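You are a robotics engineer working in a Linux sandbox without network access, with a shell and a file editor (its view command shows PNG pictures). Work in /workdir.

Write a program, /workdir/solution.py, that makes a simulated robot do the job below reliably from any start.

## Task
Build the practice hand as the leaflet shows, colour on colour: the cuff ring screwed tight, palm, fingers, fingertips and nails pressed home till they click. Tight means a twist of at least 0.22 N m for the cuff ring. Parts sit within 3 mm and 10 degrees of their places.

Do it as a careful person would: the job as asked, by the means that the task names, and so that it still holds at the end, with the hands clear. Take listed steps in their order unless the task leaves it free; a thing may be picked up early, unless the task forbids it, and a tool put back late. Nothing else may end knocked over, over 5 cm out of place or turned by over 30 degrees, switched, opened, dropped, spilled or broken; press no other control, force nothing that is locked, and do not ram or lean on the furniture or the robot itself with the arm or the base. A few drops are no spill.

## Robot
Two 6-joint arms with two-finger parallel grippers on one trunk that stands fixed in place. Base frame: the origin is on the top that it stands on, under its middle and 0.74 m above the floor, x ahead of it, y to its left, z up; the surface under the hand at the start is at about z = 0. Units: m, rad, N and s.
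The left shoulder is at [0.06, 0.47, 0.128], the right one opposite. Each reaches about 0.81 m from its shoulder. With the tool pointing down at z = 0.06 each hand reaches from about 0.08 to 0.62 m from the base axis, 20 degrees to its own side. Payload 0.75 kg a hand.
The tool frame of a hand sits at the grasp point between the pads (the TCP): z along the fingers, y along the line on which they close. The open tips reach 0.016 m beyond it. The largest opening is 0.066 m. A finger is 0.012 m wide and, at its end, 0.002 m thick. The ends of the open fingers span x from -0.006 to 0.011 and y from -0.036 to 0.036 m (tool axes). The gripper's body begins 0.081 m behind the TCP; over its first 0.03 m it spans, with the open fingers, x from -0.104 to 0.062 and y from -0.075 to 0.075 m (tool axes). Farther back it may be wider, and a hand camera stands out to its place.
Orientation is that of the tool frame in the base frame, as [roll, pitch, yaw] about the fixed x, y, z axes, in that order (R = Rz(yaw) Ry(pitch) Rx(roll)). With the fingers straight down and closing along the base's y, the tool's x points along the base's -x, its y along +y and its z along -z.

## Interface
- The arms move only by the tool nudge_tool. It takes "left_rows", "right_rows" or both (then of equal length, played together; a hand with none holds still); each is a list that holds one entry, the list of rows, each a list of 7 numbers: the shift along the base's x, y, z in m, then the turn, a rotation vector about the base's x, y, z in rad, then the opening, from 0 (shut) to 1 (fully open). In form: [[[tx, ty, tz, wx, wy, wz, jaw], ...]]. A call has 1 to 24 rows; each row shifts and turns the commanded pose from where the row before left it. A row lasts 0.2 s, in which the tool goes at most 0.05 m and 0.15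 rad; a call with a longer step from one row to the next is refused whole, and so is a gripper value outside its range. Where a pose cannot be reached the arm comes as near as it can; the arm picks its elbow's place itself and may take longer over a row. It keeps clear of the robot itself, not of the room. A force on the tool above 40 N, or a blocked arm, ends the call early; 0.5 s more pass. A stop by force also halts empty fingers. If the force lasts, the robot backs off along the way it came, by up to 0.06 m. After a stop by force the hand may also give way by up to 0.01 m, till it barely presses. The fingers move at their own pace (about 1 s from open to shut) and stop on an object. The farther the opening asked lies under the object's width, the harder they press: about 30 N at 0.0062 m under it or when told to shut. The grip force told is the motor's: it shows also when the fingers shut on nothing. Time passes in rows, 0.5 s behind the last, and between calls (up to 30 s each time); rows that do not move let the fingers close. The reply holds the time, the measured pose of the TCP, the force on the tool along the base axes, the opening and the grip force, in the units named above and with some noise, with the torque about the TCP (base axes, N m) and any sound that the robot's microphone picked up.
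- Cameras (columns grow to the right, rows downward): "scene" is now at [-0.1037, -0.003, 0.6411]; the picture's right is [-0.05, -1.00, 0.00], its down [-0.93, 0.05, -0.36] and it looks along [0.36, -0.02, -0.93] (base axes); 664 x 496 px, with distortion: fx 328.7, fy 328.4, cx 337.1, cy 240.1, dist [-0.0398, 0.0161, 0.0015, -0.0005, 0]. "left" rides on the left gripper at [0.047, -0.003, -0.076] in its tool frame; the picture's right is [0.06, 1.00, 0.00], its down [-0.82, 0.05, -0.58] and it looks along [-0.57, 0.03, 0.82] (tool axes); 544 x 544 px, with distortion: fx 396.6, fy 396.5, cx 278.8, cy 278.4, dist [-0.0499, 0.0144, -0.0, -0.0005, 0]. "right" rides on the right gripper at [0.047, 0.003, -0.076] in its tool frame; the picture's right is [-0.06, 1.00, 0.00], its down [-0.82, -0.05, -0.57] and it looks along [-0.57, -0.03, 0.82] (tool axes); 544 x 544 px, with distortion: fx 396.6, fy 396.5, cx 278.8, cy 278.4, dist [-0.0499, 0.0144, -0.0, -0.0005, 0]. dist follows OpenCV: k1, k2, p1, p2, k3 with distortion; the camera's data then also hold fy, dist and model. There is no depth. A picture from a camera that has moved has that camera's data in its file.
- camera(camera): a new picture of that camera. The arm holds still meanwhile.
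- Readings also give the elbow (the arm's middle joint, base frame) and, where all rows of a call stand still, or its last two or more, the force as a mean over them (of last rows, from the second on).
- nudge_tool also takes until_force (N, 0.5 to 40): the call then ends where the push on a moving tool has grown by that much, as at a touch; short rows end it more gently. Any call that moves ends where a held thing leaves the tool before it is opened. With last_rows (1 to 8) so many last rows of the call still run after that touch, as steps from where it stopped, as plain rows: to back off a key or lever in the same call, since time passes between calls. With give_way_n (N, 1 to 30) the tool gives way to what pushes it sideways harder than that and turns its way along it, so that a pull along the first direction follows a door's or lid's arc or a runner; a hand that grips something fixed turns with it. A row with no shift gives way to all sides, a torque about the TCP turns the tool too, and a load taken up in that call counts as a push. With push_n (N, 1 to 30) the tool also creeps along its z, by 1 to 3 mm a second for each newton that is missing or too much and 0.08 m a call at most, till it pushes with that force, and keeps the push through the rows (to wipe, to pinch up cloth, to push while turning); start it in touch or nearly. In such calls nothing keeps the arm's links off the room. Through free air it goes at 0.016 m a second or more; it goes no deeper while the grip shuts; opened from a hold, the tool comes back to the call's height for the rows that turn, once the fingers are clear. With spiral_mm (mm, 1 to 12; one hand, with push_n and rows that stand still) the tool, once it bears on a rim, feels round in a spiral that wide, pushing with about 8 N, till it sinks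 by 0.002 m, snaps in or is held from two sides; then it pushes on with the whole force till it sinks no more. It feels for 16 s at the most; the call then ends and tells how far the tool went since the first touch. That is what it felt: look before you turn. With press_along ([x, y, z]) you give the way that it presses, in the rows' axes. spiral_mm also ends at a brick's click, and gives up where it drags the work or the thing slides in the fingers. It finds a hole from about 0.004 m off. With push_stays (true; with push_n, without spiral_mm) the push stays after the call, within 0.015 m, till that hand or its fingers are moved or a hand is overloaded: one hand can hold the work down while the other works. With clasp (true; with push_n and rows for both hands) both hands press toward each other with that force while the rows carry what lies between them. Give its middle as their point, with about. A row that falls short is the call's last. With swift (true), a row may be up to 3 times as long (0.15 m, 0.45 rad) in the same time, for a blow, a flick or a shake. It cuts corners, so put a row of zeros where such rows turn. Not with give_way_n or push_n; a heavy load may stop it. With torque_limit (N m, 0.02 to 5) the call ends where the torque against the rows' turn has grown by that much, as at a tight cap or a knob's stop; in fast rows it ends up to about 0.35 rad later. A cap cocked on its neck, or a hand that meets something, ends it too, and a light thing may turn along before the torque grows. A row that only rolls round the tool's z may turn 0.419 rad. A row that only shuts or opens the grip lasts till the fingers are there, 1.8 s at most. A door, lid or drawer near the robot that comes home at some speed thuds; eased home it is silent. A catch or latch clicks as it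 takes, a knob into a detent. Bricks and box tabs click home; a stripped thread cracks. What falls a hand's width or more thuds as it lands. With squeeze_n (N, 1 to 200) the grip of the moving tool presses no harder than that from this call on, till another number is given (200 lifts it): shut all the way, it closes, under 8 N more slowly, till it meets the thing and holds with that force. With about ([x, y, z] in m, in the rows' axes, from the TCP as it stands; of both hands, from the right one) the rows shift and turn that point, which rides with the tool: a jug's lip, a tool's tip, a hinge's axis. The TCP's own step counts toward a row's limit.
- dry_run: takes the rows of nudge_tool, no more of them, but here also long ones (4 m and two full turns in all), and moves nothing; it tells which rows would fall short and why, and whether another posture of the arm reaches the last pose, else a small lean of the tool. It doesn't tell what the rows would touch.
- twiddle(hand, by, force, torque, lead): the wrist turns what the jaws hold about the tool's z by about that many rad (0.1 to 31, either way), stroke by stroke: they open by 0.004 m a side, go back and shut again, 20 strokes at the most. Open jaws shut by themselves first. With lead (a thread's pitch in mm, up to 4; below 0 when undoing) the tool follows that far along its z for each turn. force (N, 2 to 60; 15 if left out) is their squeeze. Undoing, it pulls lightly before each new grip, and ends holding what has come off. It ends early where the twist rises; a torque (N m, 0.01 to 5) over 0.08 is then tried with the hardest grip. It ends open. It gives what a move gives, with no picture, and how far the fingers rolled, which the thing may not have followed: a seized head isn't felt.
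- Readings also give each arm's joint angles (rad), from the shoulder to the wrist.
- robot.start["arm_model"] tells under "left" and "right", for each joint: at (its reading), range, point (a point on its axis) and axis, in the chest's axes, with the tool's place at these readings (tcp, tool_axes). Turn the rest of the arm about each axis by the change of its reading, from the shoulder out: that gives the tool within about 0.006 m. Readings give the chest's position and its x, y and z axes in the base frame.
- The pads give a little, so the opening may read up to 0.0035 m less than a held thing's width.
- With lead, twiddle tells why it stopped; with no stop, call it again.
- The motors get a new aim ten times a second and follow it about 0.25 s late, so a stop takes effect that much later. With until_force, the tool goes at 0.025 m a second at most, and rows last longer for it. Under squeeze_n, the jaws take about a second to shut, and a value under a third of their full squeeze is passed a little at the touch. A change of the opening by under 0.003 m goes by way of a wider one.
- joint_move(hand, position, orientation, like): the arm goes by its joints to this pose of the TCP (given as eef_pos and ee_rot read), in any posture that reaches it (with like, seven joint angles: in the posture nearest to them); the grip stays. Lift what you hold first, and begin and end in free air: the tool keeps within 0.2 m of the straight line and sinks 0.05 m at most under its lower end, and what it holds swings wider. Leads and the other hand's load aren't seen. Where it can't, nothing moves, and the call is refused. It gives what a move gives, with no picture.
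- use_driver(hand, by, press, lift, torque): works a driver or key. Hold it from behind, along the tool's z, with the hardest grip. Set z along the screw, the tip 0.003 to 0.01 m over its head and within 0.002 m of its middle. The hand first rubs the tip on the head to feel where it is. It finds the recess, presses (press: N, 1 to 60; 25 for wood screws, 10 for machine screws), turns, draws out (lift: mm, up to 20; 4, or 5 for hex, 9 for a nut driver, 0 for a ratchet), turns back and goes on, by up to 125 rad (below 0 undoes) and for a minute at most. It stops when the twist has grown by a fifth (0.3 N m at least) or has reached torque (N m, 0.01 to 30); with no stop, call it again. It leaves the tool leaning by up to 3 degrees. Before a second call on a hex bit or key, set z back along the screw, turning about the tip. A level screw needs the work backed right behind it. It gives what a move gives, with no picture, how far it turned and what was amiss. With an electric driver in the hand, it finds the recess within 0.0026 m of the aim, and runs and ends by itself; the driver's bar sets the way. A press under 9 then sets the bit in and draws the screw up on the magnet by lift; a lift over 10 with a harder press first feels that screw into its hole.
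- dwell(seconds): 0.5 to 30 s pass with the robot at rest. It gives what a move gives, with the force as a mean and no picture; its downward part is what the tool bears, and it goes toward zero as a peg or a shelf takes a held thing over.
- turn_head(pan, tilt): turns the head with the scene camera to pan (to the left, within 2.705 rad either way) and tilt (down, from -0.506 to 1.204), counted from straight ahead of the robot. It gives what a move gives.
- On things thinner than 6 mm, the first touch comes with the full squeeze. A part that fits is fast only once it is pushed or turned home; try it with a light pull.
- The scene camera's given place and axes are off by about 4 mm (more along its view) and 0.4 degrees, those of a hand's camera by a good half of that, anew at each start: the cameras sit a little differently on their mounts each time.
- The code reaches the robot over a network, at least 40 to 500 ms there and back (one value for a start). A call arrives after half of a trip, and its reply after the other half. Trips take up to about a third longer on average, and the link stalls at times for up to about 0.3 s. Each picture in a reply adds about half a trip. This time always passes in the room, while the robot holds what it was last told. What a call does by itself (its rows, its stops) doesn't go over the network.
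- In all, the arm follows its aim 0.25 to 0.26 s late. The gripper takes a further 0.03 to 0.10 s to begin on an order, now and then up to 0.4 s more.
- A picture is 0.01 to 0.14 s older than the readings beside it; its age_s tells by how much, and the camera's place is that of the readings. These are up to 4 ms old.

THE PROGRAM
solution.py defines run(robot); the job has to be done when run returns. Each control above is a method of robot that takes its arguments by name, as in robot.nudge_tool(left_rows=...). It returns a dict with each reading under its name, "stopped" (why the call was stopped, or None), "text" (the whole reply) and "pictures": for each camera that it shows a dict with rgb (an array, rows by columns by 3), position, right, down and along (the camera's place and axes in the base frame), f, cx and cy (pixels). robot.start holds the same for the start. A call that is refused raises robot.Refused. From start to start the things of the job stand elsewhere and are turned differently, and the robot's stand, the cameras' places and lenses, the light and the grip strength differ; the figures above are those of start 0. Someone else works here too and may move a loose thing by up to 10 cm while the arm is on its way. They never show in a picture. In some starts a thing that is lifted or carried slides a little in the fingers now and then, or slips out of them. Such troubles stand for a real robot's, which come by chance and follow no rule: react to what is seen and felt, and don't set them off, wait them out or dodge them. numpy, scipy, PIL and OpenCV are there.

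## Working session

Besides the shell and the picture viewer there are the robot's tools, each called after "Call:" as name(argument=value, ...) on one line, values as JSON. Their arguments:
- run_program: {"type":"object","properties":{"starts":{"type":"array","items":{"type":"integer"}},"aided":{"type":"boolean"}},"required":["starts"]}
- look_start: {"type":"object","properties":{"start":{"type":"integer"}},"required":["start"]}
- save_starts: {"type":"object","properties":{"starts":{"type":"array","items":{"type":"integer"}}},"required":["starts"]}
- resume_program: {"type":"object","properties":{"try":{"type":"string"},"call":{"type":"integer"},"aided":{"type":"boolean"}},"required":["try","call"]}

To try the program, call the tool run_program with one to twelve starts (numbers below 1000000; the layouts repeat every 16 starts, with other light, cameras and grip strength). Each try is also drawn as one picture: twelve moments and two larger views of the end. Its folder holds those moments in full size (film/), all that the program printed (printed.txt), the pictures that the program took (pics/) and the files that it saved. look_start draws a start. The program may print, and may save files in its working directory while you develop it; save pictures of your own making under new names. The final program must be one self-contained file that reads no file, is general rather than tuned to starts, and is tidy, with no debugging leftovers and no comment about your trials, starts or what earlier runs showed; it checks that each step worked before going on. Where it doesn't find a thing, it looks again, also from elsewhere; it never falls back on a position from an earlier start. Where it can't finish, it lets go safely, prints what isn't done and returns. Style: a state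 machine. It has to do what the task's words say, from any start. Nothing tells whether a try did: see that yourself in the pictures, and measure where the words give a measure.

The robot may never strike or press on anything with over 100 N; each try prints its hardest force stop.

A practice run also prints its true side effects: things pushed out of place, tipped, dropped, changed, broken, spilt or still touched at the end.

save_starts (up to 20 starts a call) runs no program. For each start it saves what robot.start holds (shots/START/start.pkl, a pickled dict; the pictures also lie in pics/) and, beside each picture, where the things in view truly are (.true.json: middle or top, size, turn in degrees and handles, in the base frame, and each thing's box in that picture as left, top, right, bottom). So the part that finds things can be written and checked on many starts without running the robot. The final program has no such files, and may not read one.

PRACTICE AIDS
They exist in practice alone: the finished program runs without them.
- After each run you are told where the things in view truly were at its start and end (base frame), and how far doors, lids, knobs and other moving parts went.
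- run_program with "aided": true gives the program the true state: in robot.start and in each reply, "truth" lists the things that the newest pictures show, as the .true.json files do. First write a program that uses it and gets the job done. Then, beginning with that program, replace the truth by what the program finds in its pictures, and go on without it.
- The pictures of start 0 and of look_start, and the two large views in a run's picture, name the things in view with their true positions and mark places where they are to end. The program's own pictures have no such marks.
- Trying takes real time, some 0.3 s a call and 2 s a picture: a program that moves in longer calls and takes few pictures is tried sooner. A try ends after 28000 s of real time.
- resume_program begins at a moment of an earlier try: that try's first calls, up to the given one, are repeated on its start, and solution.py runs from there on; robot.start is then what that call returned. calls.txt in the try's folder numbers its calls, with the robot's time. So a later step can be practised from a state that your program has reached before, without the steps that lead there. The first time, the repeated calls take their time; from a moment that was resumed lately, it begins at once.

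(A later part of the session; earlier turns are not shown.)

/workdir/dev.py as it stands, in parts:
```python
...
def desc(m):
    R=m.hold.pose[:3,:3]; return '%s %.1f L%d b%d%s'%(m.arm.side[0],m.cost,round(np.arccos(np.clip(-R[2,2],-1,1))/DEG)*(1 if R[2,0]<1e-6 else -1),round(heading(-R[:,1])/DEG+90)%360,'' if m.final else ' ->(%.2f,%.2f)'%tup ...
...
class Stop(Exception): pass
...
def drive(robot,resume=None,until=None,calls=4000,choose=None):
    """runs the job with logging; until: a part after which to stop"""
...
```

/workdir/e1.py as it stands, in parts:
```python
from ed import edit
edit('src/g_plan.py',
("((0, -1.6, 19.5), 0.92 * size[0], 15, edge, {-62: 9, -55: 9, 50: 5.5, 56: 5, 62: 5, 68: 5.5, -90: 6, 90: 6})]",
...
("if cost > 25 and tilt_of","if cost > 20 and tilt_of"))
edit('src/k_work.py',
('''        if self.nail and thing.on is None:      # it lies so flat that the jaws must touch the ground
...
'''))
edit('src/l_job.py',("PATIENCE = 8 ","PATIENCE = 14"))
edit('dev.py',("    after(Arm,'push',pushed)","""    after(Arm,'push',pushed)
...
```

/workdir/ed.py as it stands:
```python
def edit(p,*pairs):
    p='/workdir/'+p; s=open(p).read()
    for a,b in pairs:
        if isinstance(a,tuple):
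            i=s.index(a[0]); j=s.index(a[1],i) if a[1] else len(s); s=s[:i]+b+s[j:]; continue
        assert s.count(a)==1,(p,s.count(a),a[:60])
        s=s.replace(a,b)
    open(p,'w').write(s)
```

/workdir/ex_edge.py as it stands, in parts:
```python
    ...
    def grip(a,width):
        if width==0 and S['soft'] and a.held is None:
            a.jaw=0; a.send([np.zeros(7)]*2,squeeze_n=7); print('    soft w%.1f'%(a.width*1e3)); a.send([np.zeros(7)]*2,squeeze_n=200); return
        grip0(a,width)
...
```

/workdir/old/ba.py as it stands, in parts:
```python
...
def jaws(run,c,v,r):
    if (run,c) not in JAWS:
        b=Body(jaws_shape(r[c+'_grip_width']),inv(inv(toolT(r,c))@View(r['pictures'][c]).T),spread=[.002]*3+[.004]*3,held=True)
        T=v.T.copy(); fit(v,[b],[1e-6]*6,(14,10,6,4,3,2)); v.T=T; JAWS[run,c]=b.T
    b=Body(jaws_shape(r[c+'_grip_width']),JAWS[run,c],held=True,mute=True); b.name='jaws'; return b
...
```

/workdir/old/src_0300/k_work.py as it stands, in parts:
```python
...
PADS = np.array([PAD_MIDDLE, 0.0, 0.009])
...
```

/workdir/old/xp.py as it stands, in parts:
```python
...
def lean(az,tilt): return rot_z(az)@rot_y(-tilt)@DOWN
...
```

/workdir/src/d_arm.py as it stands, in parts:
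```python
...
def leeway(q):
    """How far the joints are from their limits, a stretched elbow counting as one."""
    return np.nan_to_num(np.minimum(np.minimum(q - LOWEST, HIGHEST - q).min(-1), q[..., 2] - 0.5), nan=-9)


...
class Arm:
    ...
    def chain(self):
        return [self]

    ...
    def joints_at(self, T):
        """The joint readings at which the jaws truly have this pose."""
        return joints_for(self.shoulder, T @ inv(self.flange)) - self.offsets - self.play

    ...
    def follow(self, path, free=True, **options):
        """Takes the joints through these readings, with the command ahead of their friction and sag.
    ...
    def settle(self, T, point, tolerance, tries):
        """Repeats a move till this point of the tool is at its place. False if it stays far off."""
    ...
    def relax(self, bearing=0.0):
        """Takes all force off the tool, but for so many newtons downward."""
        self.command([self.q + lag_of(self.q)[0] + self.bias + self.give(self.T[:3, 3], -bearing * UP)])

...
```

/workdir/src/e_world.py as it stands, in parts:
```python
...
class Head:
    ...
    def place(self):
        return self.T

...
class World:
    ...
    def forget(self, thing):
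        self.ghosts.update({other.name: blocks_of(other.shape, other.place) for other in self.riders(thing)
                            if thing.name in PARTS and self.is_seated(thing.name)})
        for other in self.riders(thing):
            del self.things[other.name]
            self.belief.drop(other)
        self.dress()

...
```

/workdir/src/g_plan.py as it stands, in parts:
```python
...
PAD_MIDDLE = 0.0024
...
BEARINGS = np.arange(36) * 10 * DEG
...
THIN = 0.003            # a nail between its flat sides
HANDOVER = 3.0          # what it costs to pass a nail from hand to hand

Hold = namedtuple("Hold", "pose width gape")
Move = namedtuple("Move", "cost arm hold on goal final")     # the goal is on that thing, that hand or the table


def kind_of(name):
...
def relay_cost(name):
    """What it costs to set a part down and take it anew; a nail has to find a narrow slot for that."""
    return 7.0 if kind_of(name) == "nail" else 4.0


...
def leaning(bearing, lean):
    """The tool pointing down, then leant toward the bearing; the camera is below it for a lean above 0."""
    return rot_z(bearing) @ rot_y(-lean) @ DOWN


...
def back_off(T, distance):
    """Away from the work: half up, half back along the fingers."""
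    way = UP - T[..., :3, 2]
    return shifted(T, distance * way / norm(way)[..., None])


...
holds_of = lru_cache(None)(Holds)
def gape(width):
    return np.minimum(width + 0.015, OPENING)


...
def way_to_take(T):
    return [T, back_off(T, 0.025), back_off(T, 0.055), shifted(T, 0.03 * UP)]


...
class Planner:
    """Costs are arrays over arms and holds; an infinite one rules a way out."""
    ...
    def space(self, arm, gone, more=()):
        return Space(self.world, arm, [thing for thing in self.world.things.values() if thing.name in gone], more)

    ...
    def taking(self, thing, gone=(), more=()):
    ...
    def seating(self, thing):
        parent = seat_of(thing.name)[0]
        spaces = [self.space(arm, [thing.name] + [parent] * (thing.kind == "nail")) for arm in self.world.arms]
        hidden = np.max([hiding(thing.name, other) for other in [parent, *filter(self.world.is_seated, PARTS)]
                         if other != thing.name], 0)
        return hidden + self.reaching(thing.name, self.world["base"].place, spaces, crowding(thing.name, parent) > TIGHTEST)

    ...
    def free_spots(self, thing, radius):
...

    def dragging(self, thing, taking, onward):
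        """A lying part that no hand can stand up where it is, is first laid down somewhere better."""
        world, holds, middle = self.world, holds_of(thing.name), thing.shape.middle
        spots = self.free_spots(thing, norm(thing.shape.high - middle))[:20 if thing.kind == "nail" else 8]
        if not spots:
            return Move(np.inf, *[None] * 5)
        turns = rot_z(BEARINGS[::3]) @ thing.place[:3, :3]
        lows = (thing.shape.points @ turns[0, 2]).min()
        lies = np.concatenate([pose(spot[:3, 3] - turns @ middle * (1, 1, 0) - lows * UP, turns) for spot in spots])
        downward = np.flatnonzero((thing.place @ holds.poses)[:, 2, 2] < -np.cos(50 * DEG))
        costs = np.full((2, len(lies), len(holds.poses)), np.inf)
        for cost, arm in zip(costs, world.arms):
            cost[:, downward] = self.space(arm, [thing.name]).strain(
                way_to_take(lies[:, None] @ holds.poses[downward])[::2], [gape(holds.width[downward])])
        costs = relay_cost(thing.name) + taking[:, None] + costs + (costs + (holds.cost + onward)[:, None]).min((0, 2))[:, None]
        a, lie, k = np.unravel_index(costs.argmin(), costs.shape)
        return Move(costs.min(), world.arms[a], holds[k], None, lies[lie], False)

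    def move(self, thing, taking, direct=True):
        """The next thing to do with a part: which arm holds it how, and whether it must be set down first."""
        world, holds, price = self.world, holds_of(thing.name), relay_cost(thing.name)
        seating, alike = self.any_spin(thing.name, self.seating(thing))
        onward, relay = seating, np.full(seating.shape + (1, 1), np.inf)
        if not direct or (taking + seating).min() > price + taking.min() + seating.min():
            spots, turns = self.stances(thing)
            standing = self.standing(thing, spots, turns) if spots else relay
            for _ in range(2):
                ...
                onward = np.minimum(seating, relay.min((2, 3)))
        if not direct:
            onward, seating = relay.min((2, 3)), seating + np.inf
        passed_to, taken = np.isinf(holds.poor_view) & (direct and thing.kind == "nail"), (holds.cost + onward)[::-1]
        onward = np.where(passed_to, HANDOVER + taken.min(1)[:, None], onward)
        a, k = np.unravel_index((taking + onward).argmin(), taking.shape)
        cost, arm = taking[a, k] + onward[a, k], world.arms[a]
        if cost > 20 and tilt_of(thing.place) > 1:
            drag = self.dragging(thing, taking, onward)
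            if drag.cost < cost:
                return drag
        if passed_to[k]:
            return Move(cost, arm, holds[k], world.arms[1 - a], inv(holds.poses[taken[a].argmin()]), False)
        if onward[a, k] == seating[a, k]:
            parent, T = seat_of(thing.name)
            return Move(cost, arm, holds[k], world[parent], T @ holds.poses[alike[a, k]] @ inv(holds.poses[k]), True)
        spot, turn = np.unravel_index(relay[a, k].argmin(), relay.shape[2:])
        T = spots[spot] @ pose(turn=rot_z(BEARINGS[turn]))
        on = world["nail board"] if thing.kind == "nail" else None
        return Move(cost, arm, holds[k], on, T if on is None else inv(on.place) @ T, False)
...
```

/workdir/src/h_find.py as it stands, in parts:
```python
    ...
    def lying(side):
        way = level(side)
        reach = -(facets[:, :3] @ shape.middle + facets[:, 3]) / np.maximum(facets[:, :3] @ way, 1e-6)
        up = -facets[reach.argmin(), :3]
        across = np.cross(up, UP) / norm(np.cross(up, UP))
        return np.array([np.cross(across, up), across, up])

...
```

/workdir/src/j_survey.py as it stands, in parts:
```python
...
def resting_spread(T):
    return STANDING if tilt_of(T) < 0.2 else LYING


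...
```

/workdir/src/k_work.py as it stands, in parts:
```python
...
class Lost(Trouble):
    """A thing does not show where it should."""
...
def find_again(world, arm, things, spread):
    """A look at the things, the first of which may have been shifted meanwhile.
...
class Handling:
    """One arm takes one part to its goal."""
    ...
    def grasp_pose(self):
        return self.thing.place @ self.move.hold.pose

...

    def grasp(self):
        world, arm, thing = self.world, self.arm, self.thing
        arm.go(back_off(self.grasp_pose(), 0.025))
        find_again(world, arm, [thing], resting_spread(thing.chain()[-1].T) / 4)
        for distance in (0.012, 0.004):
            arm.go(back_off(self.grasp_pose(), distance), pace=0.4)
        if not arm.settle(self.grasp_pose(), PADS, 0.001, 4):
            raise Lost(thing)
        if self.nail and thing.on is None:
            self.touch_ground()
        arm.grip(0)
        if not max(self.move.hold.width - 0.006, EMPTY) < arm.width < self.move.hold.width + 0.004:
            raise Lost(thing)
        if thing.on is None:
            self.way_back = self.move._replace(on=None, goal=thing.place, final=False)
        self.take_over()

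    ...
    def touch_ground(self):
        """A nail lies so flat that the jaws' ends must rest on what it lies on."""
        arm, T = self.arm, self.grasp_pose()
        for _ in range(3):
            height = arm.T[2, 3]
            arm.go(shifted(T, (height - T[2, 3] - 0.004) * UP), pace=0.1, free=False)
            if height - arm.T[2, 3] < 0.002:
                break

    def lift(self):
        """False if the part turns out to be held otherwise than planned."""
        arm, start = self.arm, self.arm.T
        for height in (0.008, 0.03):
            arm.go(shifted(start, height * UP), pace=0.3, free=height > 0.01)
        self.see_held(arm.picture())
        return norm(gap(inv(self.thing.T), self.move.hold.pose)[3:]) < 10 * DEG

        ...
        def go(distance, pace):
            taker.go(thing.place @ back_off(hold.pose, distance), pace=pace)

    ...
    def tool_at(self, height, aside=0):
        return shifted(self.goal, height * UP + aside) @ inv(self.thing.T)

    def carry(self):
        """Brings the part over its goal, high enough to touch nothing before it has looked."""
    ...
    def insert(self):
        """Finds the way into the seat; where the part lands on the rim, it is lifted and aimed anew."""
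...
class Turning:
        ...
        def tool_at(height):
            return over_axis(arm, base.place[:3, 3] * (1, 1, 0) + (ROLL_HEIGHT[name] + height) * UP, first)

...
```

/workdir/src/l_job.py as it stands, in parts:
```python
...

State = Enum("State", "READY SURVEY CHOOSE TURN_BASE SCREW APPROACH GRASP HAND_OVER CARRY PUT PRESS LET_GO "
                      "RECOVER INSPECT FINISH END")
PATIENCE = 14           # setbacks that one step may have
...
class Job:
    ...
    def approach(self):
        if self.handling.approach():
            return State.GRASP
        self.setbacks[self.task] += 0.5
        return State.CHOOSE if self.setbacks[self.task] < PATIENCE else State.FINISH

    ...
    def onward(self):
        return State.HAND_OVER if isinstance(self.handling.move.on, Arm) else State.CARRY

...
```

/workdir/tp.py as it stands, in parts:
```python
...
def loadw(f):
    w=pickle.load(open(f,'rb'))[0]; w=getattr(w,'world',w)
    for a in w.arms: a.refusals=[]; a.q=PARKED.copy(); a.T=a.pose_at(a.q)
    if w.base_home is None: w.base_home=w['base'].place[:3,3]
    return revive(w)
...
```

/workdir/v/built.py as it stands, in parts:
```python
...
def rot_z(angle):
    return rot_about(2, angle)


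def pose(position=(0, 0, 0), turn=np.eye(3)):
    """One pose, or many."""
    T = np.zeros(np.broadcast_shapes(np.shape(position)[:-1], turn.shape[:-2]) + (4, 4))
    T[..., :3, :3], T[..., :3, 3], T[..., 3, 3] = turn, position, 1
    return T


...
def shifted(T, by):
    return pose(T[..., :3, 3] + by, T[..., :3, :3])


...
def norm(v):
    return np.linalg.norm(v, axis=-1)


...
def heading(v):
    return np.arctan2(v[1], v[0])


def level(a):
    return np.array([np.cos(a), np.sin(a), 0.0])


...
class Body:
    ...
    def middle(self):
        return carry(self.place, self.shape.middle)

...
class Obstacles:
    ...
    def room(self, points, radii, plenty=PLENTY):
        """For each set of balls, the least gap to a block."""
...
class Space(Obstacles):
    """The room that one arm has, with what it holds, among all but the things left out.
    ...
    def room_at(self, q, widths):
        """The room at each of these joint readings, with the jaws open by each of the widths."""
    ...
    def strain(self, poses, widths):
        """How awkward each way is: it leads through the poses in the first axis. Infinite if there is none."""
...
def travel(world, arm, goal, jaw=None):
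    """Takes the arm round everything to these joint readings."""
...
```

View /workdir/v/m.png

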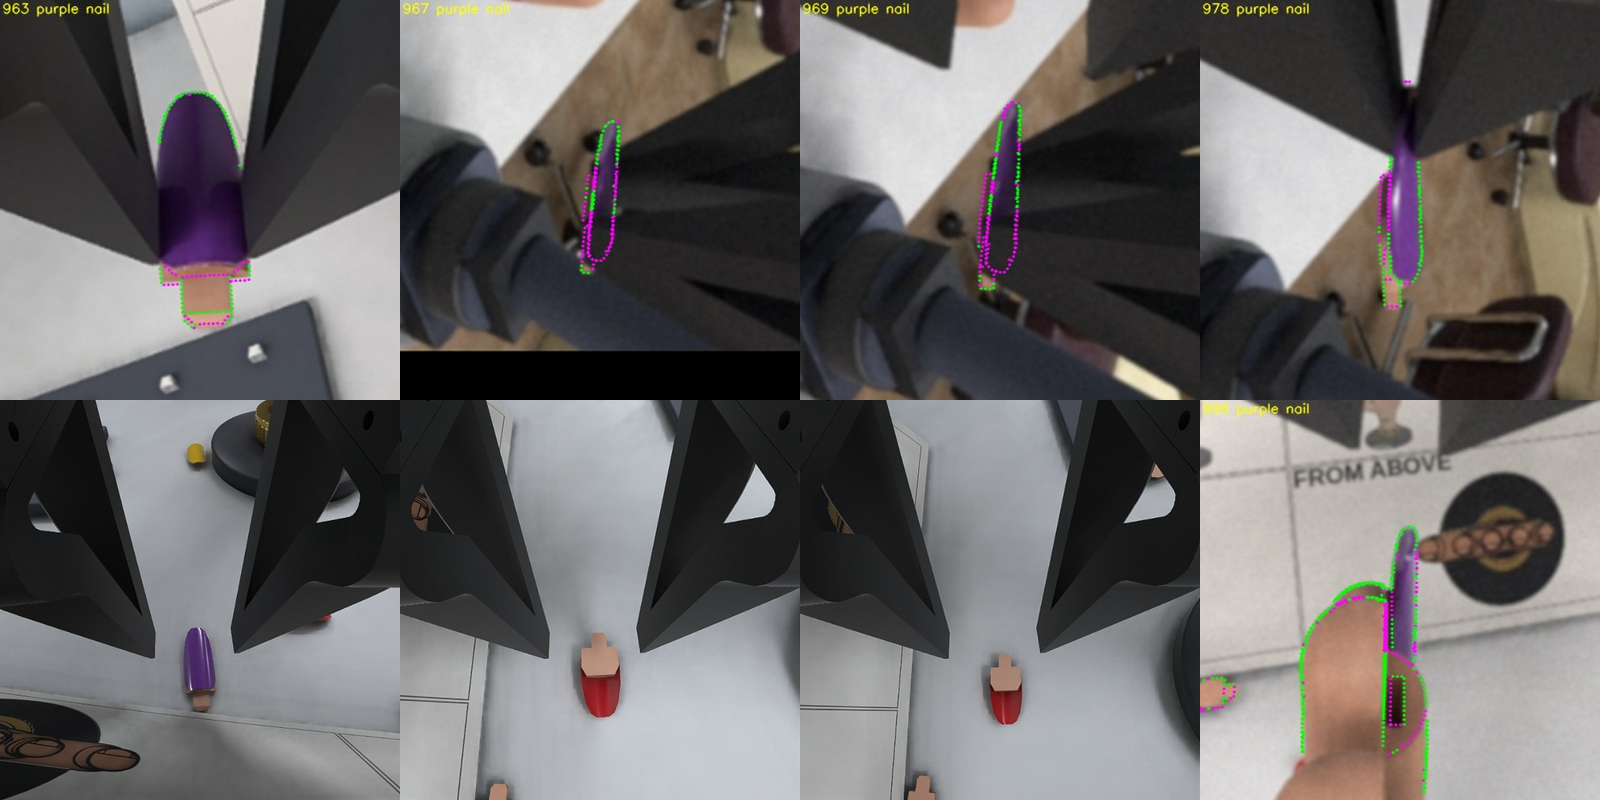

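```bash
cd /workdir && cat > t.py <<'EOF'
from tp import *
w=loadw(glob.glob('runs/036_start4/cp_101*.pkl')[0]); P=Planner(w); P.failures=[]
print('base',w['base'].place[:2,3],heading(w['base'].place[:3,0])/DEG,'leaflet',w['leaflet'].place[:2,3],heading(w['leaflet'].place[:3,0])/DEG,w.strangers)
for n in ('green nail','yellow nail','red nail','blue nail'):
    t=w[n]; h=holds_of(n); tk=P.taking(t); m=P.move(t,tk)
    print(n,t.place[:3,3],'up',t.place[2,:3],'head',heading(t.place[:3,2])/DEG,'move',m.cost, 'seat',P.seating(t).min(1))
    for k in np.flatnonzero(h.width>.005):
        T=t.place@h.poses[k]
        if T[2,2]<-.6:
            out=[]
            for a in w.arms:
                sp=P.space(a,[n]); q=a.joints_at(np.array(way_to_take(T)))
                out.append('%s lee %.2f room %s'%(a.side[0],leeway(q).min(),(sp.room_at(np.nan_to_num(q),[.015,.03])*1e3).round()))
            print('  L%d'%h.lean[k],tk[:,k],*out)
EOF
python3 t.py
```

```text
base [ 0.22 -0.02] -13.224606044569727 leaflet [ 0.42 -0.04] -91.0 []
green nail [ 0.24 -0.17  0.  ] up [-0.12  0.99 -0.03] head 10.943593796749122 move inf seat [0.19 0.15]
  L-102 [inf inf] l lee -9.00 room [30. 30. 30. 30.] r lee 0.73 room [-6. 17. 30. 22.]
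  L-90 [inf inf] l lee -9.00 room [30. 30. 30. 30.] r lee 0.76 room [-6. 18. 23. 22.]
  L-78 [inf inf] l lee -9.00 room [30. 30. 30. 30.] r lee 0.62 room [-6. 17. 20. 21.]
  L78 [inf inf] l lee -9.00 room [30. 30. 30. 30.] r lee 0.81 room [-6. 17. 20. 21.]
  L90 [inf inf] l lee -9.00 room [30. 30. 30. 30.] r lee 0.89 room [-6. 18. 20. 21.]
  L102 [inf inf] l lee -9.00 room [30. 30. 30. 30.] r lee 0.74 room [-6. 17. 30. 22.]
yellow nail [ 0.21 -0.1   0.  ] up [ 0.05 -1.    0.03] head 8.06628933159684 move inf seat [0.34 0.29]
  L-102 [inf inf] l lee 0.19 room [-21. -19. -15. -19.] r lee 0.75 room [-20. -19. -15. -19.]
  L-90 [inf inf] l lee 0.12 room [-44. -30. -24. -27.] r lee 0.86 room [-23. -24. -24. -20.]
  L-78 [inf inf] l lee -0.02 room [-36. -32. -24. -30.] r lee 0.79 room [-24. -26. -24. -23.]
  L78 [inf inf] l lee -0.06 room [-36. -32. -23. -30.] r lee 0.78 room [-23. -25. -23. -25.]
  L90 [inf inf] l lee 0.10 room [-41. -32. -24. -32.] r lee 0.85 room [-23. -24. -23. -20.]
  L102 [inf inf] l lee 0.18 room [-24. -22. -15. -18.] r lee 0.76 room [-24. -22. -15. -18.]
red nail [ 0.36 -0.05  0.01] up [-0.2   0.98 -0.03] head 87.73184462150952 move inf seat [0.11 0.1 ]
  L-102 [inf inf] l lee -9.00 room [30. 30. 30. 30.] r lee 0.45 room [-1. -4. -4. -4.]
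  L-90 [inf inf] l lee 0.23 room [ -6. -11. -15.  -9.] r lee 0.36 room [ -6. -11. -15.  -9.]
  L-78 [inf inf] l lee 0.48 room [ -8. -13. -14. -11.] r lee 0.32 room [-18. -12. -14. -10.]
  L78 [inf inf] l lee 0.47 room [-5. -9. -8. -8.] r lee 0.40 room [-21. -15.  -8.  -9.]
  L90 [inf inf] l lee 0.29 room [ -7. -12. -16. -10.] r lee 0.57 room [ -7. -12. -16. -10.]
  L102 [inf inf] l lee -9.00 room [30. 30. 30. 30.] r lee 0.67 room [ -6. -10. -11.  -9.]
blue nail [0.41 0.01 0.  ] up [-0.18  0.98  0.  ] head 81.8846159472664 move inf seat [0.44 0.26]
  L-102 [inf inf] l lee -0.11 room [-4. 11. 26. 11.] r lee 0.39 room [-4. 10. 26. 11.]
  L-90 [inf inf] l lee 0.40 room [-4. 10. 24. 11.] r lee 0.12 room [-5. 10. 22. 10.]
  L-78 [inf inf] l lee 0.52 room [-5.  9. 26. 10.] r lee -9.00 room [30. 30. 30. 30.]
  L78 [inf inf] l lee 0.53 room [-5.  9. 26. 10.] r lee -9.00 room [30. 30. 30. 30.]
  L90 [inf inf] l lee 0.42 room [-4. 10. 24. 11.] r lee 0.03 room [-5. 10. 17. 10.]
  L102 [inf inf] l lee -0.00 room [-4. 11. 24. 11.] r lee 0.44 room [-4. 10. 26. 11.]
```

View /workdir/runs/036_start4/film.png

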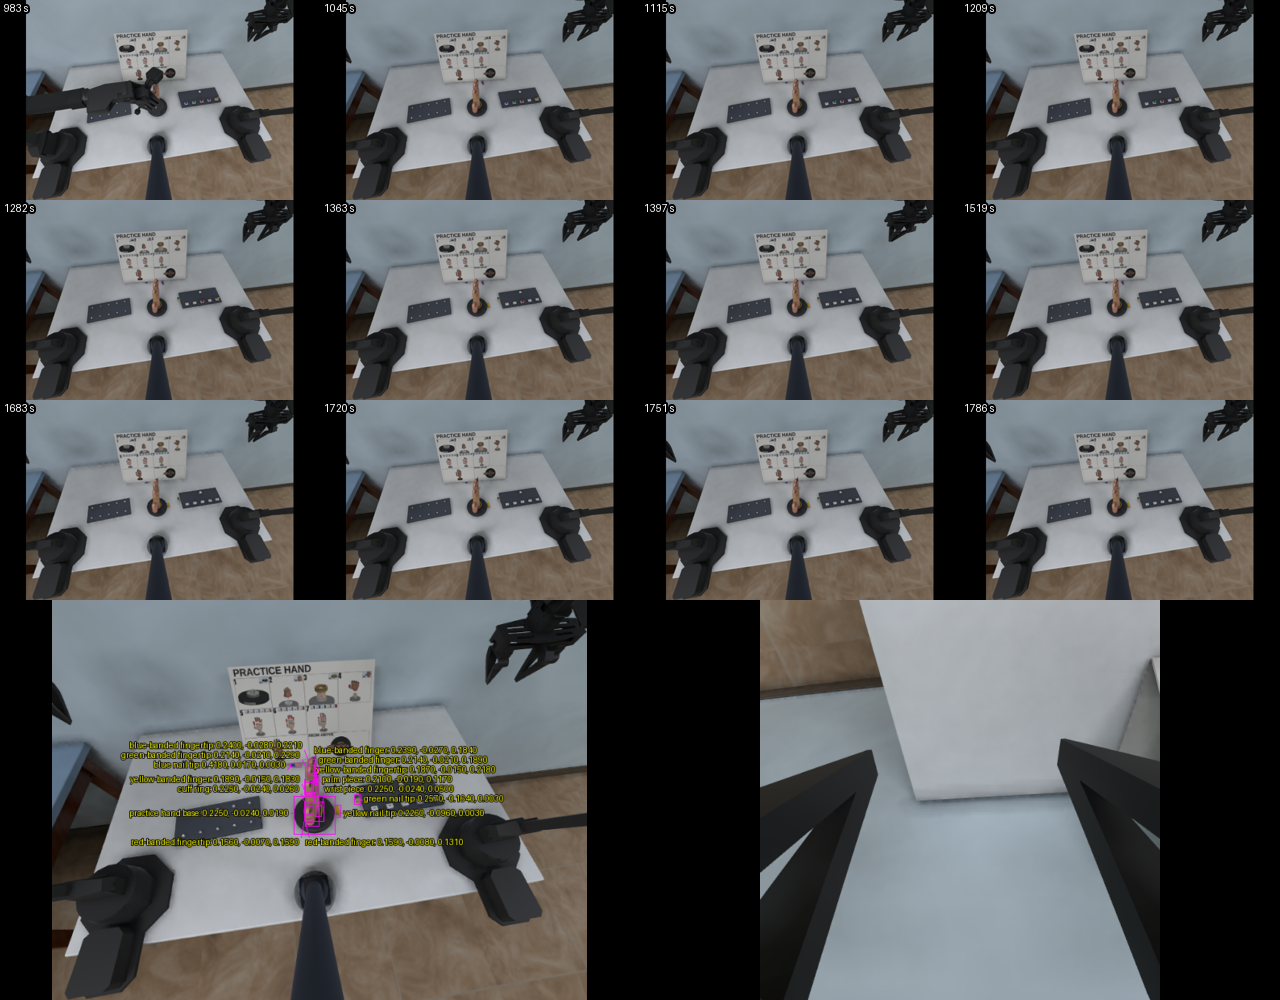

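```bash
cd /workdir && python3 - <<'EOF'
from ed import edit
edit('src/g_plan.py',
("""HANDOVER = 3.0          # what it costs to pass a nail from hand to hand
""","""HANDOVER = 3.0          # what it costs to pass a nail from hand to hand
RAKING = 9.0            # and to draw it over the table
"""),
("""Move = namedtuple("Move", "cost arm hold on goal final")     # the goal is on that thing, that hand or the table
""","""Move = namedtuple("Move", "cost arm hold on goal final")     # the goal is on that thing, that hand or the table
NO_MOVE = Move(np.inf, *[None] * 5)
"""),
(("""    def dragging(self, thing, taking, onward):""","""    def move(self, thing"""),
'''    def lying(self, thing, spots, onward):
        """The part laid down at each spot in every direction, what each arm and hold pays for being there,
        and what it costs to go on from there."""
        holds, turns = holds_of(thing.name), rot_z(BEARINGS[::3]) @ thing.place[:3, :3]
        low = (thing.shape.points @ turns[0, 2]).min()
        lies = pose((spots[:, None] - turns @ thing.shape.middle) * (1, 1, 0) - low * UP, turns)
        downward = np.flatnonzero((thing.place @ holds.poses)[:, 2, 2] < -np.cos(50 * DEG))
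        costs = np.full(lies.shape[:2] + onward.shape, np.inf)
        for a, arm in enumerate(self.world.arms):
            costs[..., a, downward] = self.space(arm, [thing.name]).strain(
                way_to_take(lies[:, :, None] @ holds.poses[downward])[::2], [gape(holds.width[downward])])
        return lies, costs, (costs + holds.cost + onward).min((2, 3))

    def dragging(self, thing, taking, onward):
        """A lying part that no hand can stand up where it is, is first laid down somewhere better."""
        spots = self.free_spots(thing, norm(thing.shape.high - thing.shape.middle))[:20 if thing.kind == "nail" else 8]
        if not spots:
            return NO_MOVE
        lies, costs, rest = self.lying(thing, np.array(spots)[:, :3, 3], onward)
        costs = relay_cost(thing.name) + taking + costs + rest[..., None, None]
        spot, turn, a, k = np.unravel_index(costs.argmin(), costs.shape)
        return Move(costs.min(), self.world.arms[a], holds_of(thing.name)[k], None, lies[spot, turn], False)

    def raking(self, thing, onward):
        """A nail that lies too close to something is drawn into the open, under the end of the shut jaws."""
        world, place = self.world, thing.place
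        top = np.r_[carry(place, (0, 0, 0.007))[:2], carry(place, thing.shape.points)[:, 2].max()]
        ways = np.array([far * level(a) for a in BEARINGS[::2] for far in (0.035, 0.07, 0.11, 0.16)])
        track = top + 0.004 * UP + np.linspace(0.3, 1.1, 12)[:, None] * ways[:, None]
        on_table = [cv2.pointPolygonTest(world.table, tuple(top[:2] + way[:2]), False) > 0 for way in ways]
        ways = ways[(self.space(world.arms[0], [thing.name]).room(track, 0.008) > 0) & on_table]
        if not len(ways):
            return NO_MOVE
        rest = np.minimum(self.lying(thing, top + ways, onward)[2], 30).mean(1) + 15 * norm(ways)
        bearing, lean, roll = (DEG * a.ravel() for a in np.meshgrid(range(0, 360, 20), (5, 20, 35, 50), range(0, 360, 90)))
        turn = leaning(bearing, lean) @ rot_z(roll)
        end = (PAD_MIDDLE, 0, 0.0156) - np.clip(6 * turn[:, 2], -1, 1) * (0.005, 0.0018, 0)
        start, best = pose(top - np.einsum("kij,kj->ki", turn, end), turn), NO_MOVE
        for arm in world.arms:
            space = self.space(arm, [thing.name])
            coming = RAKING + 2 * lean + space.strain([back_off(start, far) for far in (0.025, 0.055)], [0.02])
            for k in np.argsort(rest)[:12]:
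                costs = coming + rest[k] + space.strain([shifted(start, t * ways[k]) for t in np.linspace(0, 1, 5)], [0])
                if costs.min() < best.cost:
                    hold = Hold(inv(place) @ start[costs.argmin()], 0, 0.02)
                    best = Move(costs.min(), arm, hold, None, shifted(place, ways[k]), False)
        return best

'''),
("""            drag = self.dragging(thing, taking, onward)
            if drag.cost < cost:
                return drag
""","""            rake = self.raking(thing, onward) if thing.kind == "nail" and thing.on is None else NO_MOVE
            detour = min(self.dragging(thing, taking, onward), rake, key=lambda move: move.cost)
            if detour.cost < cost:
                return detour
"""))
edit('src/k_work.py',
(("""    def grasp(self):""","""        if self.nail and thing.on is None:"""),
'''    def close_in(self):
        """A last look, then the hand goes to the part; to rake it, with shut jaws."""
        arm, thing = self.arm, self.thing
        arm.go(back_off(self.grasp_pose(), 0.025))
        find_again(self.world, arm, [thing], resting_spread(thing.chain()[-1].T) / 4)
        for distance in (0.012, 0.004):
            arm.go(back_off(self.grasp_pose(), distance), pace=0.4, jaw=arm.jaw * (self.move.hold.width > 0))

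    def grasp(self):
        arm, thing = self.arm, self.thing
        self.close_in()
        if not arm.settle(self.grasp_pose(), PADS, 0.001, 4):
            raise Lost(thing)
'''),
("""        \"\"\"A nail lies so flat that the jaws' ends must rest on what it lies on.\"\"\"
""","""        \"\"\"A nail lies so flat that the jaws' ends must come down till they bear.\"\"\"
"""),
("""    def lift(self):""",'''    def rake(self):
        """Draws the nail along under the shut jaws. How it lies afterwards has to be found out."""
        arm = self.arm
        self.close_in()
        arm.grip(0)
        arm.settle(shifted(self.grasp_pose(), 0.003 * UP), PADS, 0.001, 3)
        self.touch_ground()
        start, way = arm.T, (self.goal - self.thing.place)[:3, 3] * (1, 1, 0)
        self.world.forget(self.thing)
        arm.follow([arm.joints_at(shifted(start, t * way - 0.004 * UP)) for t in np.linspace(0, 1, 16)], free=False)
        arm.relax()
        for distance in (0.01, 0.04):
            arm.go(back_off(shifted(start, way), distance), pace=0.4)

    def lift(self):'''))
edit('src/l_job.py',
("APPROACH GRASP HAND_OVER CARRY PUT PRESS LET_GO \"\n                      \"RECOVER","APPROACH RAKE GRASP HAND_OVER CARRY PUT PRESS \"\n                      \"LET_GO RECOVER"),
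("""            return State.GRASP
""","""            return State.GRASP if self.handling.move.hold.width else State.RAKE
"""),
("""    def grasp(self):
""","""    def rake(self):
        self.handling.rake()
        self.setbacks[self.task] += 1
        return State.SURVEY

    def grasp(self):
"""))
EOF
cat > t.py <<'EOF'
from tp import *
w=loadw(glob.glob('runs/036_start4/cp_101*.pkl')[0]); P=Planner(w); P.failures=[]
for n in ('green nail','yellow nail','red nail','blue nail'):
    t=w[n]; h=holds_of(n); tk=P.taking(t); t0=time.time(); m=P.move(t,tk)
    print(n,t.place[:3,3],m.arm and desc(m),m.arm and (t.place@m.hold.pose)[:3,2],m.arm and m.arm.joints_at(t.place@m.hold.pose)/DEG,time.time()-t0)
EOF
python3 t.py; ls runs/036_start4/cp_*; grep -n '' runs/036_start4/calls.txt | tail -3
```

```text
green nail [ 0.24 -0.17  0.  ] r 20.7 L97 b277 ->(0.27,-0.14) [ 0.09 -0.   -1.  ] [ 59.07  11.42 117.09  -3.92  48.93  61.96] 2.1157500743865967
yellow nail [ 0.21 -0.1   0.  ] r 20.9 L101 b117 ->(0.16,-0.14) [ 0.17  0.3  -0.94] [ 67.22   9.86 122.36  -4.21  28.02 101.33] 1.9584972858428955
red nail [ 0.36 -0.05  0.01] r 20.2 L-87 b123 ->(0.35,-0.09) [-0.02 -0.09 -1.  ] [54.32 43.04 62.74 -0.24 78.57 63.89] 1.9381201267242432
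blue nail [0.41 0.01 0.  ] l 20.9 L-86 b92 ->(0.36,0.05) [ 0.04 -0.08 -1.  ] [-53.21  48.59  52.89   0.73  71.14  98.43] 1.3456876277923584
runs/036_start4/cp_0630.pkl
runs/036_start4/cp_0666.pkl
runs/036_start4/cp_0743.pkl
runs/036_start4/cp_0784.pkl
runs/036_start4/cp_0830.pkl
runs/036_start4/cp_0945.pkl
runs/036_start4/cp_0996.pkl
runs/036_start4/cp_1014.pkl
runs/036_start4/cp_1021.pkl
runs/036_start4/cp_1028.pkl
runs/036_start4/cp_1035.pkl
runs/036_start4/cp_1042.pkl
1047:1047 1779.5 s nudge_tool
1048:1048 1781.0 s nudge_tool
1049:1049 1785.5 s nudge_tool
```

```bash
cd /workdir && cat > ex_rake.py <<'EOF'
import dev
from dev import *
rng=np.random.default_rng(3)
S=dict(k=0,raked=0,drop=False,last=None)
def choose(job):
    world,planner=job.world,job.planner; job.handling=None; S['k']+=1; S['drop']=False
    lying=[t for t in world.things.values() if t.kind=='nail' and t.on is None]
    if S['last']:
        n,a,b=S['last']; S['last']=None
        if n in world.things: print('RAKED',n,'wanted',((b-a)*1e3).round()[:2],'got',((world[n].middle-a)*1e3).round()[:2],'down' if world[n].place[2,1]>0 else 'up')
        else: print('RAKED and lost',n)
    for t in lying:
        h=holds_of(t.name); job.task='the %s %d'%(t.name,S['k'])
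        if S['raked']<2:
            S['raked']+=1; lying0=Planner.lying; strain0=Space.strain
            Planner.lying=lambda s,t,spots,o:(None,None,lying0(s,t,spots,o)[2]*.3+12*rng.random((len(spots),1))-12*norm(spots-t.middle)[:,None])
            Space.strain=lambda s,p,w:strain0(s,p,w)+rng.random(p[0].shape[:-2])*6
            try: m=planner.raking(t,np.zeros((2,len(h.poses))))
            finally: Planner.lying=lying0; Space.strain=strain0
            if not np.isfinite(m.cost): continue
            T=t.place@m.hold.pose
            print('TRY RAKE',t.name,'down' if t.place[2,1]>0 else 'up','down in tool',-T[2,:3],'way in nail',t.place[:3,:3].T@(m.goal-t.place)[:3,3],'z %.0f'%(t.middle[2]*1e3))
            S['last']=(t.name,t.middle,carry(m.goal,t.shape.middle))
        else:
            m=planner.move(t,planner.taking(t))
            if m.cost>HOPELESS: continue
            print('TRY TAKE',t.name,'down' if t.place[2,1]>0 else 'up',desc(m),type(m.on).__name__)
        job.handling=Handling(world,t,m); return State.APPROACH
    left=[t for t in world.things.values() if t.kind=='nail' and t.on is not None]
    if not left: raise Stop()
    t=min(left,key=lambda t:planner.taking(t).min()+2*rng.random()); h=holds_of(t.name); c=planner.taking(t); a,k=np.unravel_index(c.argmin(),c.shape)
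    spot=min(planner.free_spots(t,.03)[:4],key=lambda T:norm(T[:3,3]-t.middle)); S['drop']=True; S['raked']=0; job.task='the %s %d'%(t.name,S['k'])
    job.handling=Handling(world,t,Move(c.min(),world.arms[a],h[k],None,pose(spot[:3,3],t.place[:3,:3]),False)); return State.APPROACH
def go(robot):
    carry0=Job.carry; anew0=Job.plan_anew
    Planner.seating=lambda s,t:np.tile(holds_of(t.name).poor_view,(2,1))
    Job.plan_anew=lambda s,direct:anew0(s,direct and s.handling.move.hold.width>.005)
    def carry_(job):
        h=job.handling; a=h.arm
        if S['drop']:
            S['drop']=False; travel(job.world,a,a.joints_at(h.tool_at(0.06))); print('DROP'); a.grip(0.03); a.held=None; job.world.forget(h.thing); return State.RECOVER
        return carry0(job)
    Job.carry=carry_
    dev.drive(robot,calls=440,choose=choose)
EOF
cat > solution.py <<'EOF'
import sys; sys.path.insert(0,'/workdir')
import ex_rake
def run(robot): ex_rake.go(robot)
EOF
python3 -c "import ex_rake"
```

```text
(no output)
```

Call:
run_program(starts=[1,5,7,11], aided=true)

```text
start 1: the program ran to its end; ended at 742 s after 441 calls; force stops 1, the hardest at 40 N; side effects: hand thumb nail is still touched; hand board is still touched; picture: runs/037_start1/film.png
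truly, at the start (base frame, m): practice hand base middle [0.25, 0.002, 0.019], turned -44.0 degrees; wrist piece middle [0.019, 0.181, 0.025], turned 35.0 degrees; cuff ring middle [0.078, -0.312, 0.008], turned -67.0 degrees; palm piece middle [0.351, -0.262, 0.055], turned -95.0 degrees; red-banded finger middle [0.37, 0.191, 0.019], turned -16.0 degrees; red-banded fingertip middle [0.165, 0.119, 0.018], turned -79.0 degrees; red nail tip middle [0.162, -0.278, 0.03], turned -93.0 degrees; yellow-banded finger middle [0.06, 0.295, 0.025], turned 18.0 degrees; yellow-banded fingertip middle [0.365, -0.074, 0.02], turned 157.0 degrees; yellow nail tip middle [0.157, -0.374, 0.03], turned -93.0 degrees; green-banded finger middle [0.089, 0.23, 0.027], turned 77.0 degrees; green-banded fingertip middle [0.33, 0.389, 0.022], turned 131.0 degrees; green nail tip middle [0.165, -0.23, 0.03], turned -93.0 degrees; blue-banded finger middle [0.362, 0.3, 0.026], turned 88.0 degrees; blue-banded fingertip middle [0.102, 0.03, 0.021], turned 52.0 degrees; blue nail tip middle [0.168, -0.182, 0.03], turned -93.0 degrees
truly, at the end (base frame, m): practice hand base middle [0.25, 0.002, 0.019], turned -44.0 degrees; wrist piece middle [0.019, 0.181, 0.025], turned 35.0 degrees; cuff ring middle [0.078, -0.312, 0.008], turned -67.0 degrees; palm piece middle [0.351, -0.262, 0.055], turned -95.0 degrees; red-banded fingertip middle [0.165, 0.119, 0.018], turned -79.0 degrees; red nail tip middle [0.24, 0.088, 0.022], turned 154.0 degrees; yellow-banded finger middle [0.06, 0.295, 0.025], turned 18.0 degrees; yellow-banded fingertip middle [0.365, -0.074, 0.02], turned 157.0 degrees; yellow nail tip middle [0.156, -0.374, 0.03], turned -93.0 degrees; green-banded finger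 middle [0.089, 0.23, 0.027], turned 77.0 degrees; green-banded fingertip middle [0.33, 0.389, 0.022], turned 131.0 degrees; green nail tip middle [0.163, -0.23, 0.03], turned -93.0 degrees; blue-banded finger middle [0.362, 0.3, 0.026], turned 88.0 degrees; blue-banded fingertip middle [0.102, 0.03, 0.021], turned 52.0 degrees; blue nail tip middle [0.166, -0.182, 0.03], turned -93.0 degrees; purple-banded finger middle [0.37, 0.244, 0.02], turned 145.0 degrees
stopped seated 0 owed 0 tight False {'the red nail 2': 1, 'the red nail 3': 1, 'the red nail 4': 2, 'the red nail 5': 2, 'the red nail 6': 1, 'the red nail 7': 1, 'the red nail 8': 2} 441 calls 940 s

start 5: the program ran to its end; ended at 761 s after 441 calls; force stops 0; side effects: none; picture: runs/037_start5/film.png
truly, at the start (base frame, m): practice hand base middle [0.136, 0.022, 0.019], turned 178.0 degrees; wrist piece middle [0.053, -0.121, 0.025], turned 52.0 degrees; cuff ring middle [0.026, -0.284, 0.008], turned -57.0 degrees; palm piece middle [0.336, -0.271, 0.055], turned -82.0 degrees; red-banded finger middle [0.108, 0.216, 0.019], turned -59.0 degrees; red-banded fingertip middle [0.286, -0.074, 0.018], turned -18.0 degrees; red nail tip middle [0.187, -0.235, 0.03], turned -90.0 degrees; yellow-banded finger middle [0.382, 0.058, 0.025], turned 143.0 degrees; yellow-banded fingertip middle [0.376, 0.213, 0.02], turned 166.0 degrees; yellow nail tip middle [0.187, -0.331, 0.03], turned -90.0 degrees; green-banded finger middle [0.179, 0.418, 0.027], turned -124.0 degrees; green-banded fingertip middle [0.257, 0.198, 0.032], turned -41.0 degrees; green nail tip middle [0.187, -0.187, 0.03], turned -90.0 degrees; blue-banded finger middle [0.127, -0.08, 0.026], turned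 -23.0 degrees; blue-banded fingertip middle [0.193, 0.151, 0.03], turned 141.0 degrees; blue nail tip middle [0.187, -0.139, 0.03], turned -90.0 degrees
truly, at the end (base frame, m): practice hand base middle [0.136, 0.022, 0.019], turned 178.0 degrees; wrist piece middle [0.053, -0.121, 0.025], turned 52.0 degrees; cuff ring middle [0.026, -0.284, 0.008], turned -57.0 degrees; palm piece middle [0.336, -0.271, 0.055], turned -82.0 degrees; red-banded finger middle [0.108, 0.216, 0.019], turned -59.0 degrees; red-banded fingertip middle [0.306, 0.043, 0.018], turned 8.0 degrees; red nail tip middle [0.237, -0.067, 0.013], turned -146.0 degrees; yellow-banded finger middle [0.382, 0.058, 0.025], turned 143.0 degrees; yellow-banded fingertip middle [0.376, 0.213, 0.02], turned 166.0 degrees; yellow nail tip middle [0.212, -0.184, 0.03], turned -92.0 degrees; green-banded finger middle [0.179, 0.418, 0.027], turned -124.0 degrees; green-banded fingertip middle [0.257, 0.198, 0.032], turned -41.0 degrees; green nail tip middle [0.218, -0.039, 0.03], turned -92.0 degrees; blue-banded finger middle [0.127, -0.08, 0.026], turned -23.0 degrees; blue-banded fingertip middle [0.193, 0.151, 0.031], turned 141.0 degrees; blue nail tip middle [0.22, 0.009, 0.03], turned -93.0 degrees
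stopped seated 0 owed 0 tight False {'the red nail 2': 1, 'the red nail 3': 1, 'the red nail 4': 1, 'the red nail 5': 1, 'the red nail 6': 1, 'the red nail 7': 1, 'the red nail 8': 1, 'the red nail 9': 1, 'the red nail 10': 1} 441 calls 963 s

start 7: the program ran to its end; ended at 820 s after 441 calls; force stops 0; side effects: hand little nail is still touched; picture: runs/037_start7/film.png
truly, at the start (base frame, m): practice hand base middle [0.17, 0.015, 0.019], turned -103.0 degrees; wrist piece middle [0.089, 0.23, 0.025], turned -47.0 degrees; cuff ring middle [0.077, -0.324, 0.008], turned -176.0 degrees; palm piece middle [0.384, -0.288, 0.065], turned -103.0 degrees; red-banded finger middle [0.386, 0.089, 0.019], turned -110.0 degrees; red-banded fingertip middle [0.402, 0.192, 0.018], turned -19.0 degrees; red nail tip middle [0.301, -0.268, 0.03], turned -80.0 degrees; yellow-banded finger middle [0.088, 0.15, 0.025], turned 56.0 degrees; yellow-banded fingertip middle [0.031, -0.069, 0.02], turned 37.0 degrees; yellow nail tip middle [0.319, -0.362, 0.03], turned -80.0 degrees; green-banded finger middle [0.057, 0.335, 0.027], turned 59.0 degrees; green-banded fingertip middle [0.33, 0.106, 0.022], turned 163.0 degrees; green nail tip middle [0.293, -0.221, 0.03], turned -80.0 degrees; blue-banded finger middle [0.283, -0.02, 0.026], turned -26.0 degrees; blue-banded fingertip middle [0.37, -0.039, 0.021], turned 165.0 degrees; blue nail tip middle [0.285, -0.173, 0.03], turned -80.0 degrees
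truly, at the end (base frame, m): practice hand base middle [0.17, 0.015, 0.019], turned -103.0 degrees; wrist piece middle [0.038, 0.293, 0.025], turned -49.0 degrees; cuff ring middle [0.077, -0.324, 0.008], turned -176.0 degrees; palm piece middle [0.383, -0.288, 0.065], turned -103.0 degrees; red-banded finger middle [0.386, 0.089, 0.019], turned -110.0 degrees; red-banded fingertip middle [0.402, 0.192, 0.018], turned -20.0 degrees; red nail tip middle [0.3, -0.27, 0.03], turned -78.0 degrees; yellow-banded finger middle [0.088, 0.15, 0.025], turned 56.0 degrees; yellow-banded fingertip middle [0.031, -0.069, 0.02], turned 37.0 degrees; yellow nail tip middle [0.318, -0.363, 0.03], turned -79.0 degrees; green-banded finger middle [0.057, 0.335, 0.027], turned 59.0 degrees; green-banded fingertip middle [0.33, 0.106, 0.022], turned 163.0 degrees; green nail tip middle [0.291, -0.222, 0.03], turned -79.0 degrees; blue-banded finger middle [0.283, -0.02, 0.026], turned -26.0 degrees; blue-banded fingertip middle [0.37, -0.039, 0.021], turned 165.0 degrees; blue nail tip middle [0.282, -0.175, 0.03], turned -79.0 degrees
stopped seated 0 owed 0 tight False {'the red nail 2': 1, 'the red nail 3': 1, 'the red nail 4': 1, 'the red nail 5': 1, 'the red nail 6': 2, 'the red nail 7': 1, 'the red nail 8': 1, 'the red nail 9': 1} 441 calls 999 s

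start 11: the program ran to its end; ended at 788 s after 441 calls; force stops 0; side effects: none; picture: runs/037_start11/film.png
truly, at the start (base frame, m): practice hand base middle [0.21, -0.086, 0.019], turned -89.0 degrees; wrist piece middle [0.084, 0.143, 0.025], turned 101.0 degrees; cuff ring middle [0.111, -0.294, 0.008], turned -179.0 degrees; palm piece middle [0.406, -0.345, 0.013], turned -137.0 degrees; red-banded finger middle [0.322, -0.143, 0.019], turned -125.0 degrees; red-banded fingertip middle [0.421, 0.235, 0.018], turned 45.0 degrees; red nail tip middle [0.244, -0.317, 0.03], turned -93.0 degrees; yellow-banded finger middle [0.414, 0.294, 0.025], turned -93.0 degrees; yellow-banded fingertip middle [0.367, 0.04, 0.02], turned 71.0 degrees; yellow nail tip middle [0.239, -0.413, 0.03], turned -93.0 degrees; green-banded finger middle [0.153, 0.019, 0.027], turned 98.0 degrees; green-banded fingertip middle [0.177, 0.116, 0.032], turned 38.0 degrees; green nail tip middle [0.247, -0.269, 0.03], turned -93.0 degrees; blue-banded finger middle [0.287, 0.31, 0.036], turned -164.0 degrees; blue-banded fingertip middle [0.089, -0.027, 0.021], turned 5.0 degrees; blue nail tip middle [0.25, -0.221, 0.03], turned -93.0 degrees
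truly, at the end (base frame, m): practice hand base middle [0.21, -0.086, 0.019], turned -89.0 degrees; wrist piece middle [0.084, 0.143, 0.025], turned 101.0 degrees; cuff ring middle [0.111, -0.294, 0.008], turned -179.0 degrees; palm piece middle [0.406, -0.345, 0.013], turned -137.0 degrees; red-banded finger middle [0.322, -0.143, 0.019], turned -125.0 degrees; red nail tip middle [0.24, -0.317, 0.03], turned -92.0 degrees; yellow nail tip middle [0.251, 0.087, 0.013], turned -104.0 degrees; green-banded finger middle [0.153, 0.019, 0.027], turned 98.0 degrees; green-banded fingertip middle [0.177, 0.114, 0.032], turned 38.0 degrees; green nail tip middle [0.243, -0.269, 0.03], turned -94.0 degrees; blue-banded finger middle [0.288, 0.308, 0.036], turned -165.0 degrees; blue-banded fingertip middle [0.089, -0.027, 0.021], turned 5.0 degrees; blue nail tip middle [0.247, -0.221, 0.03], turned -94.0 degrees; purple-banded finger middle [0.351, 0.238, 0.02], turned 35.0 degrees; purple nail tip middle [0.236, -0.365, 0.03], turned -95.0 degrees; finger board middle [0.231, 0.196, 0.009], turned -95.0 degrees
stopped seated 0 owed 0 tight False {'the red nail 1': 2, 'the yellow nail 3': 1, 'the yellow nail 4': 1, 'the yellow nail 5': 1, 'the yellow nail 7': 1, 'the yellow nail 8': 1, 'the yellow nail 9': 2, 'the yellow nail 10': 1, 'the yellow nail 11': 1} 441 calls 979 s
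```

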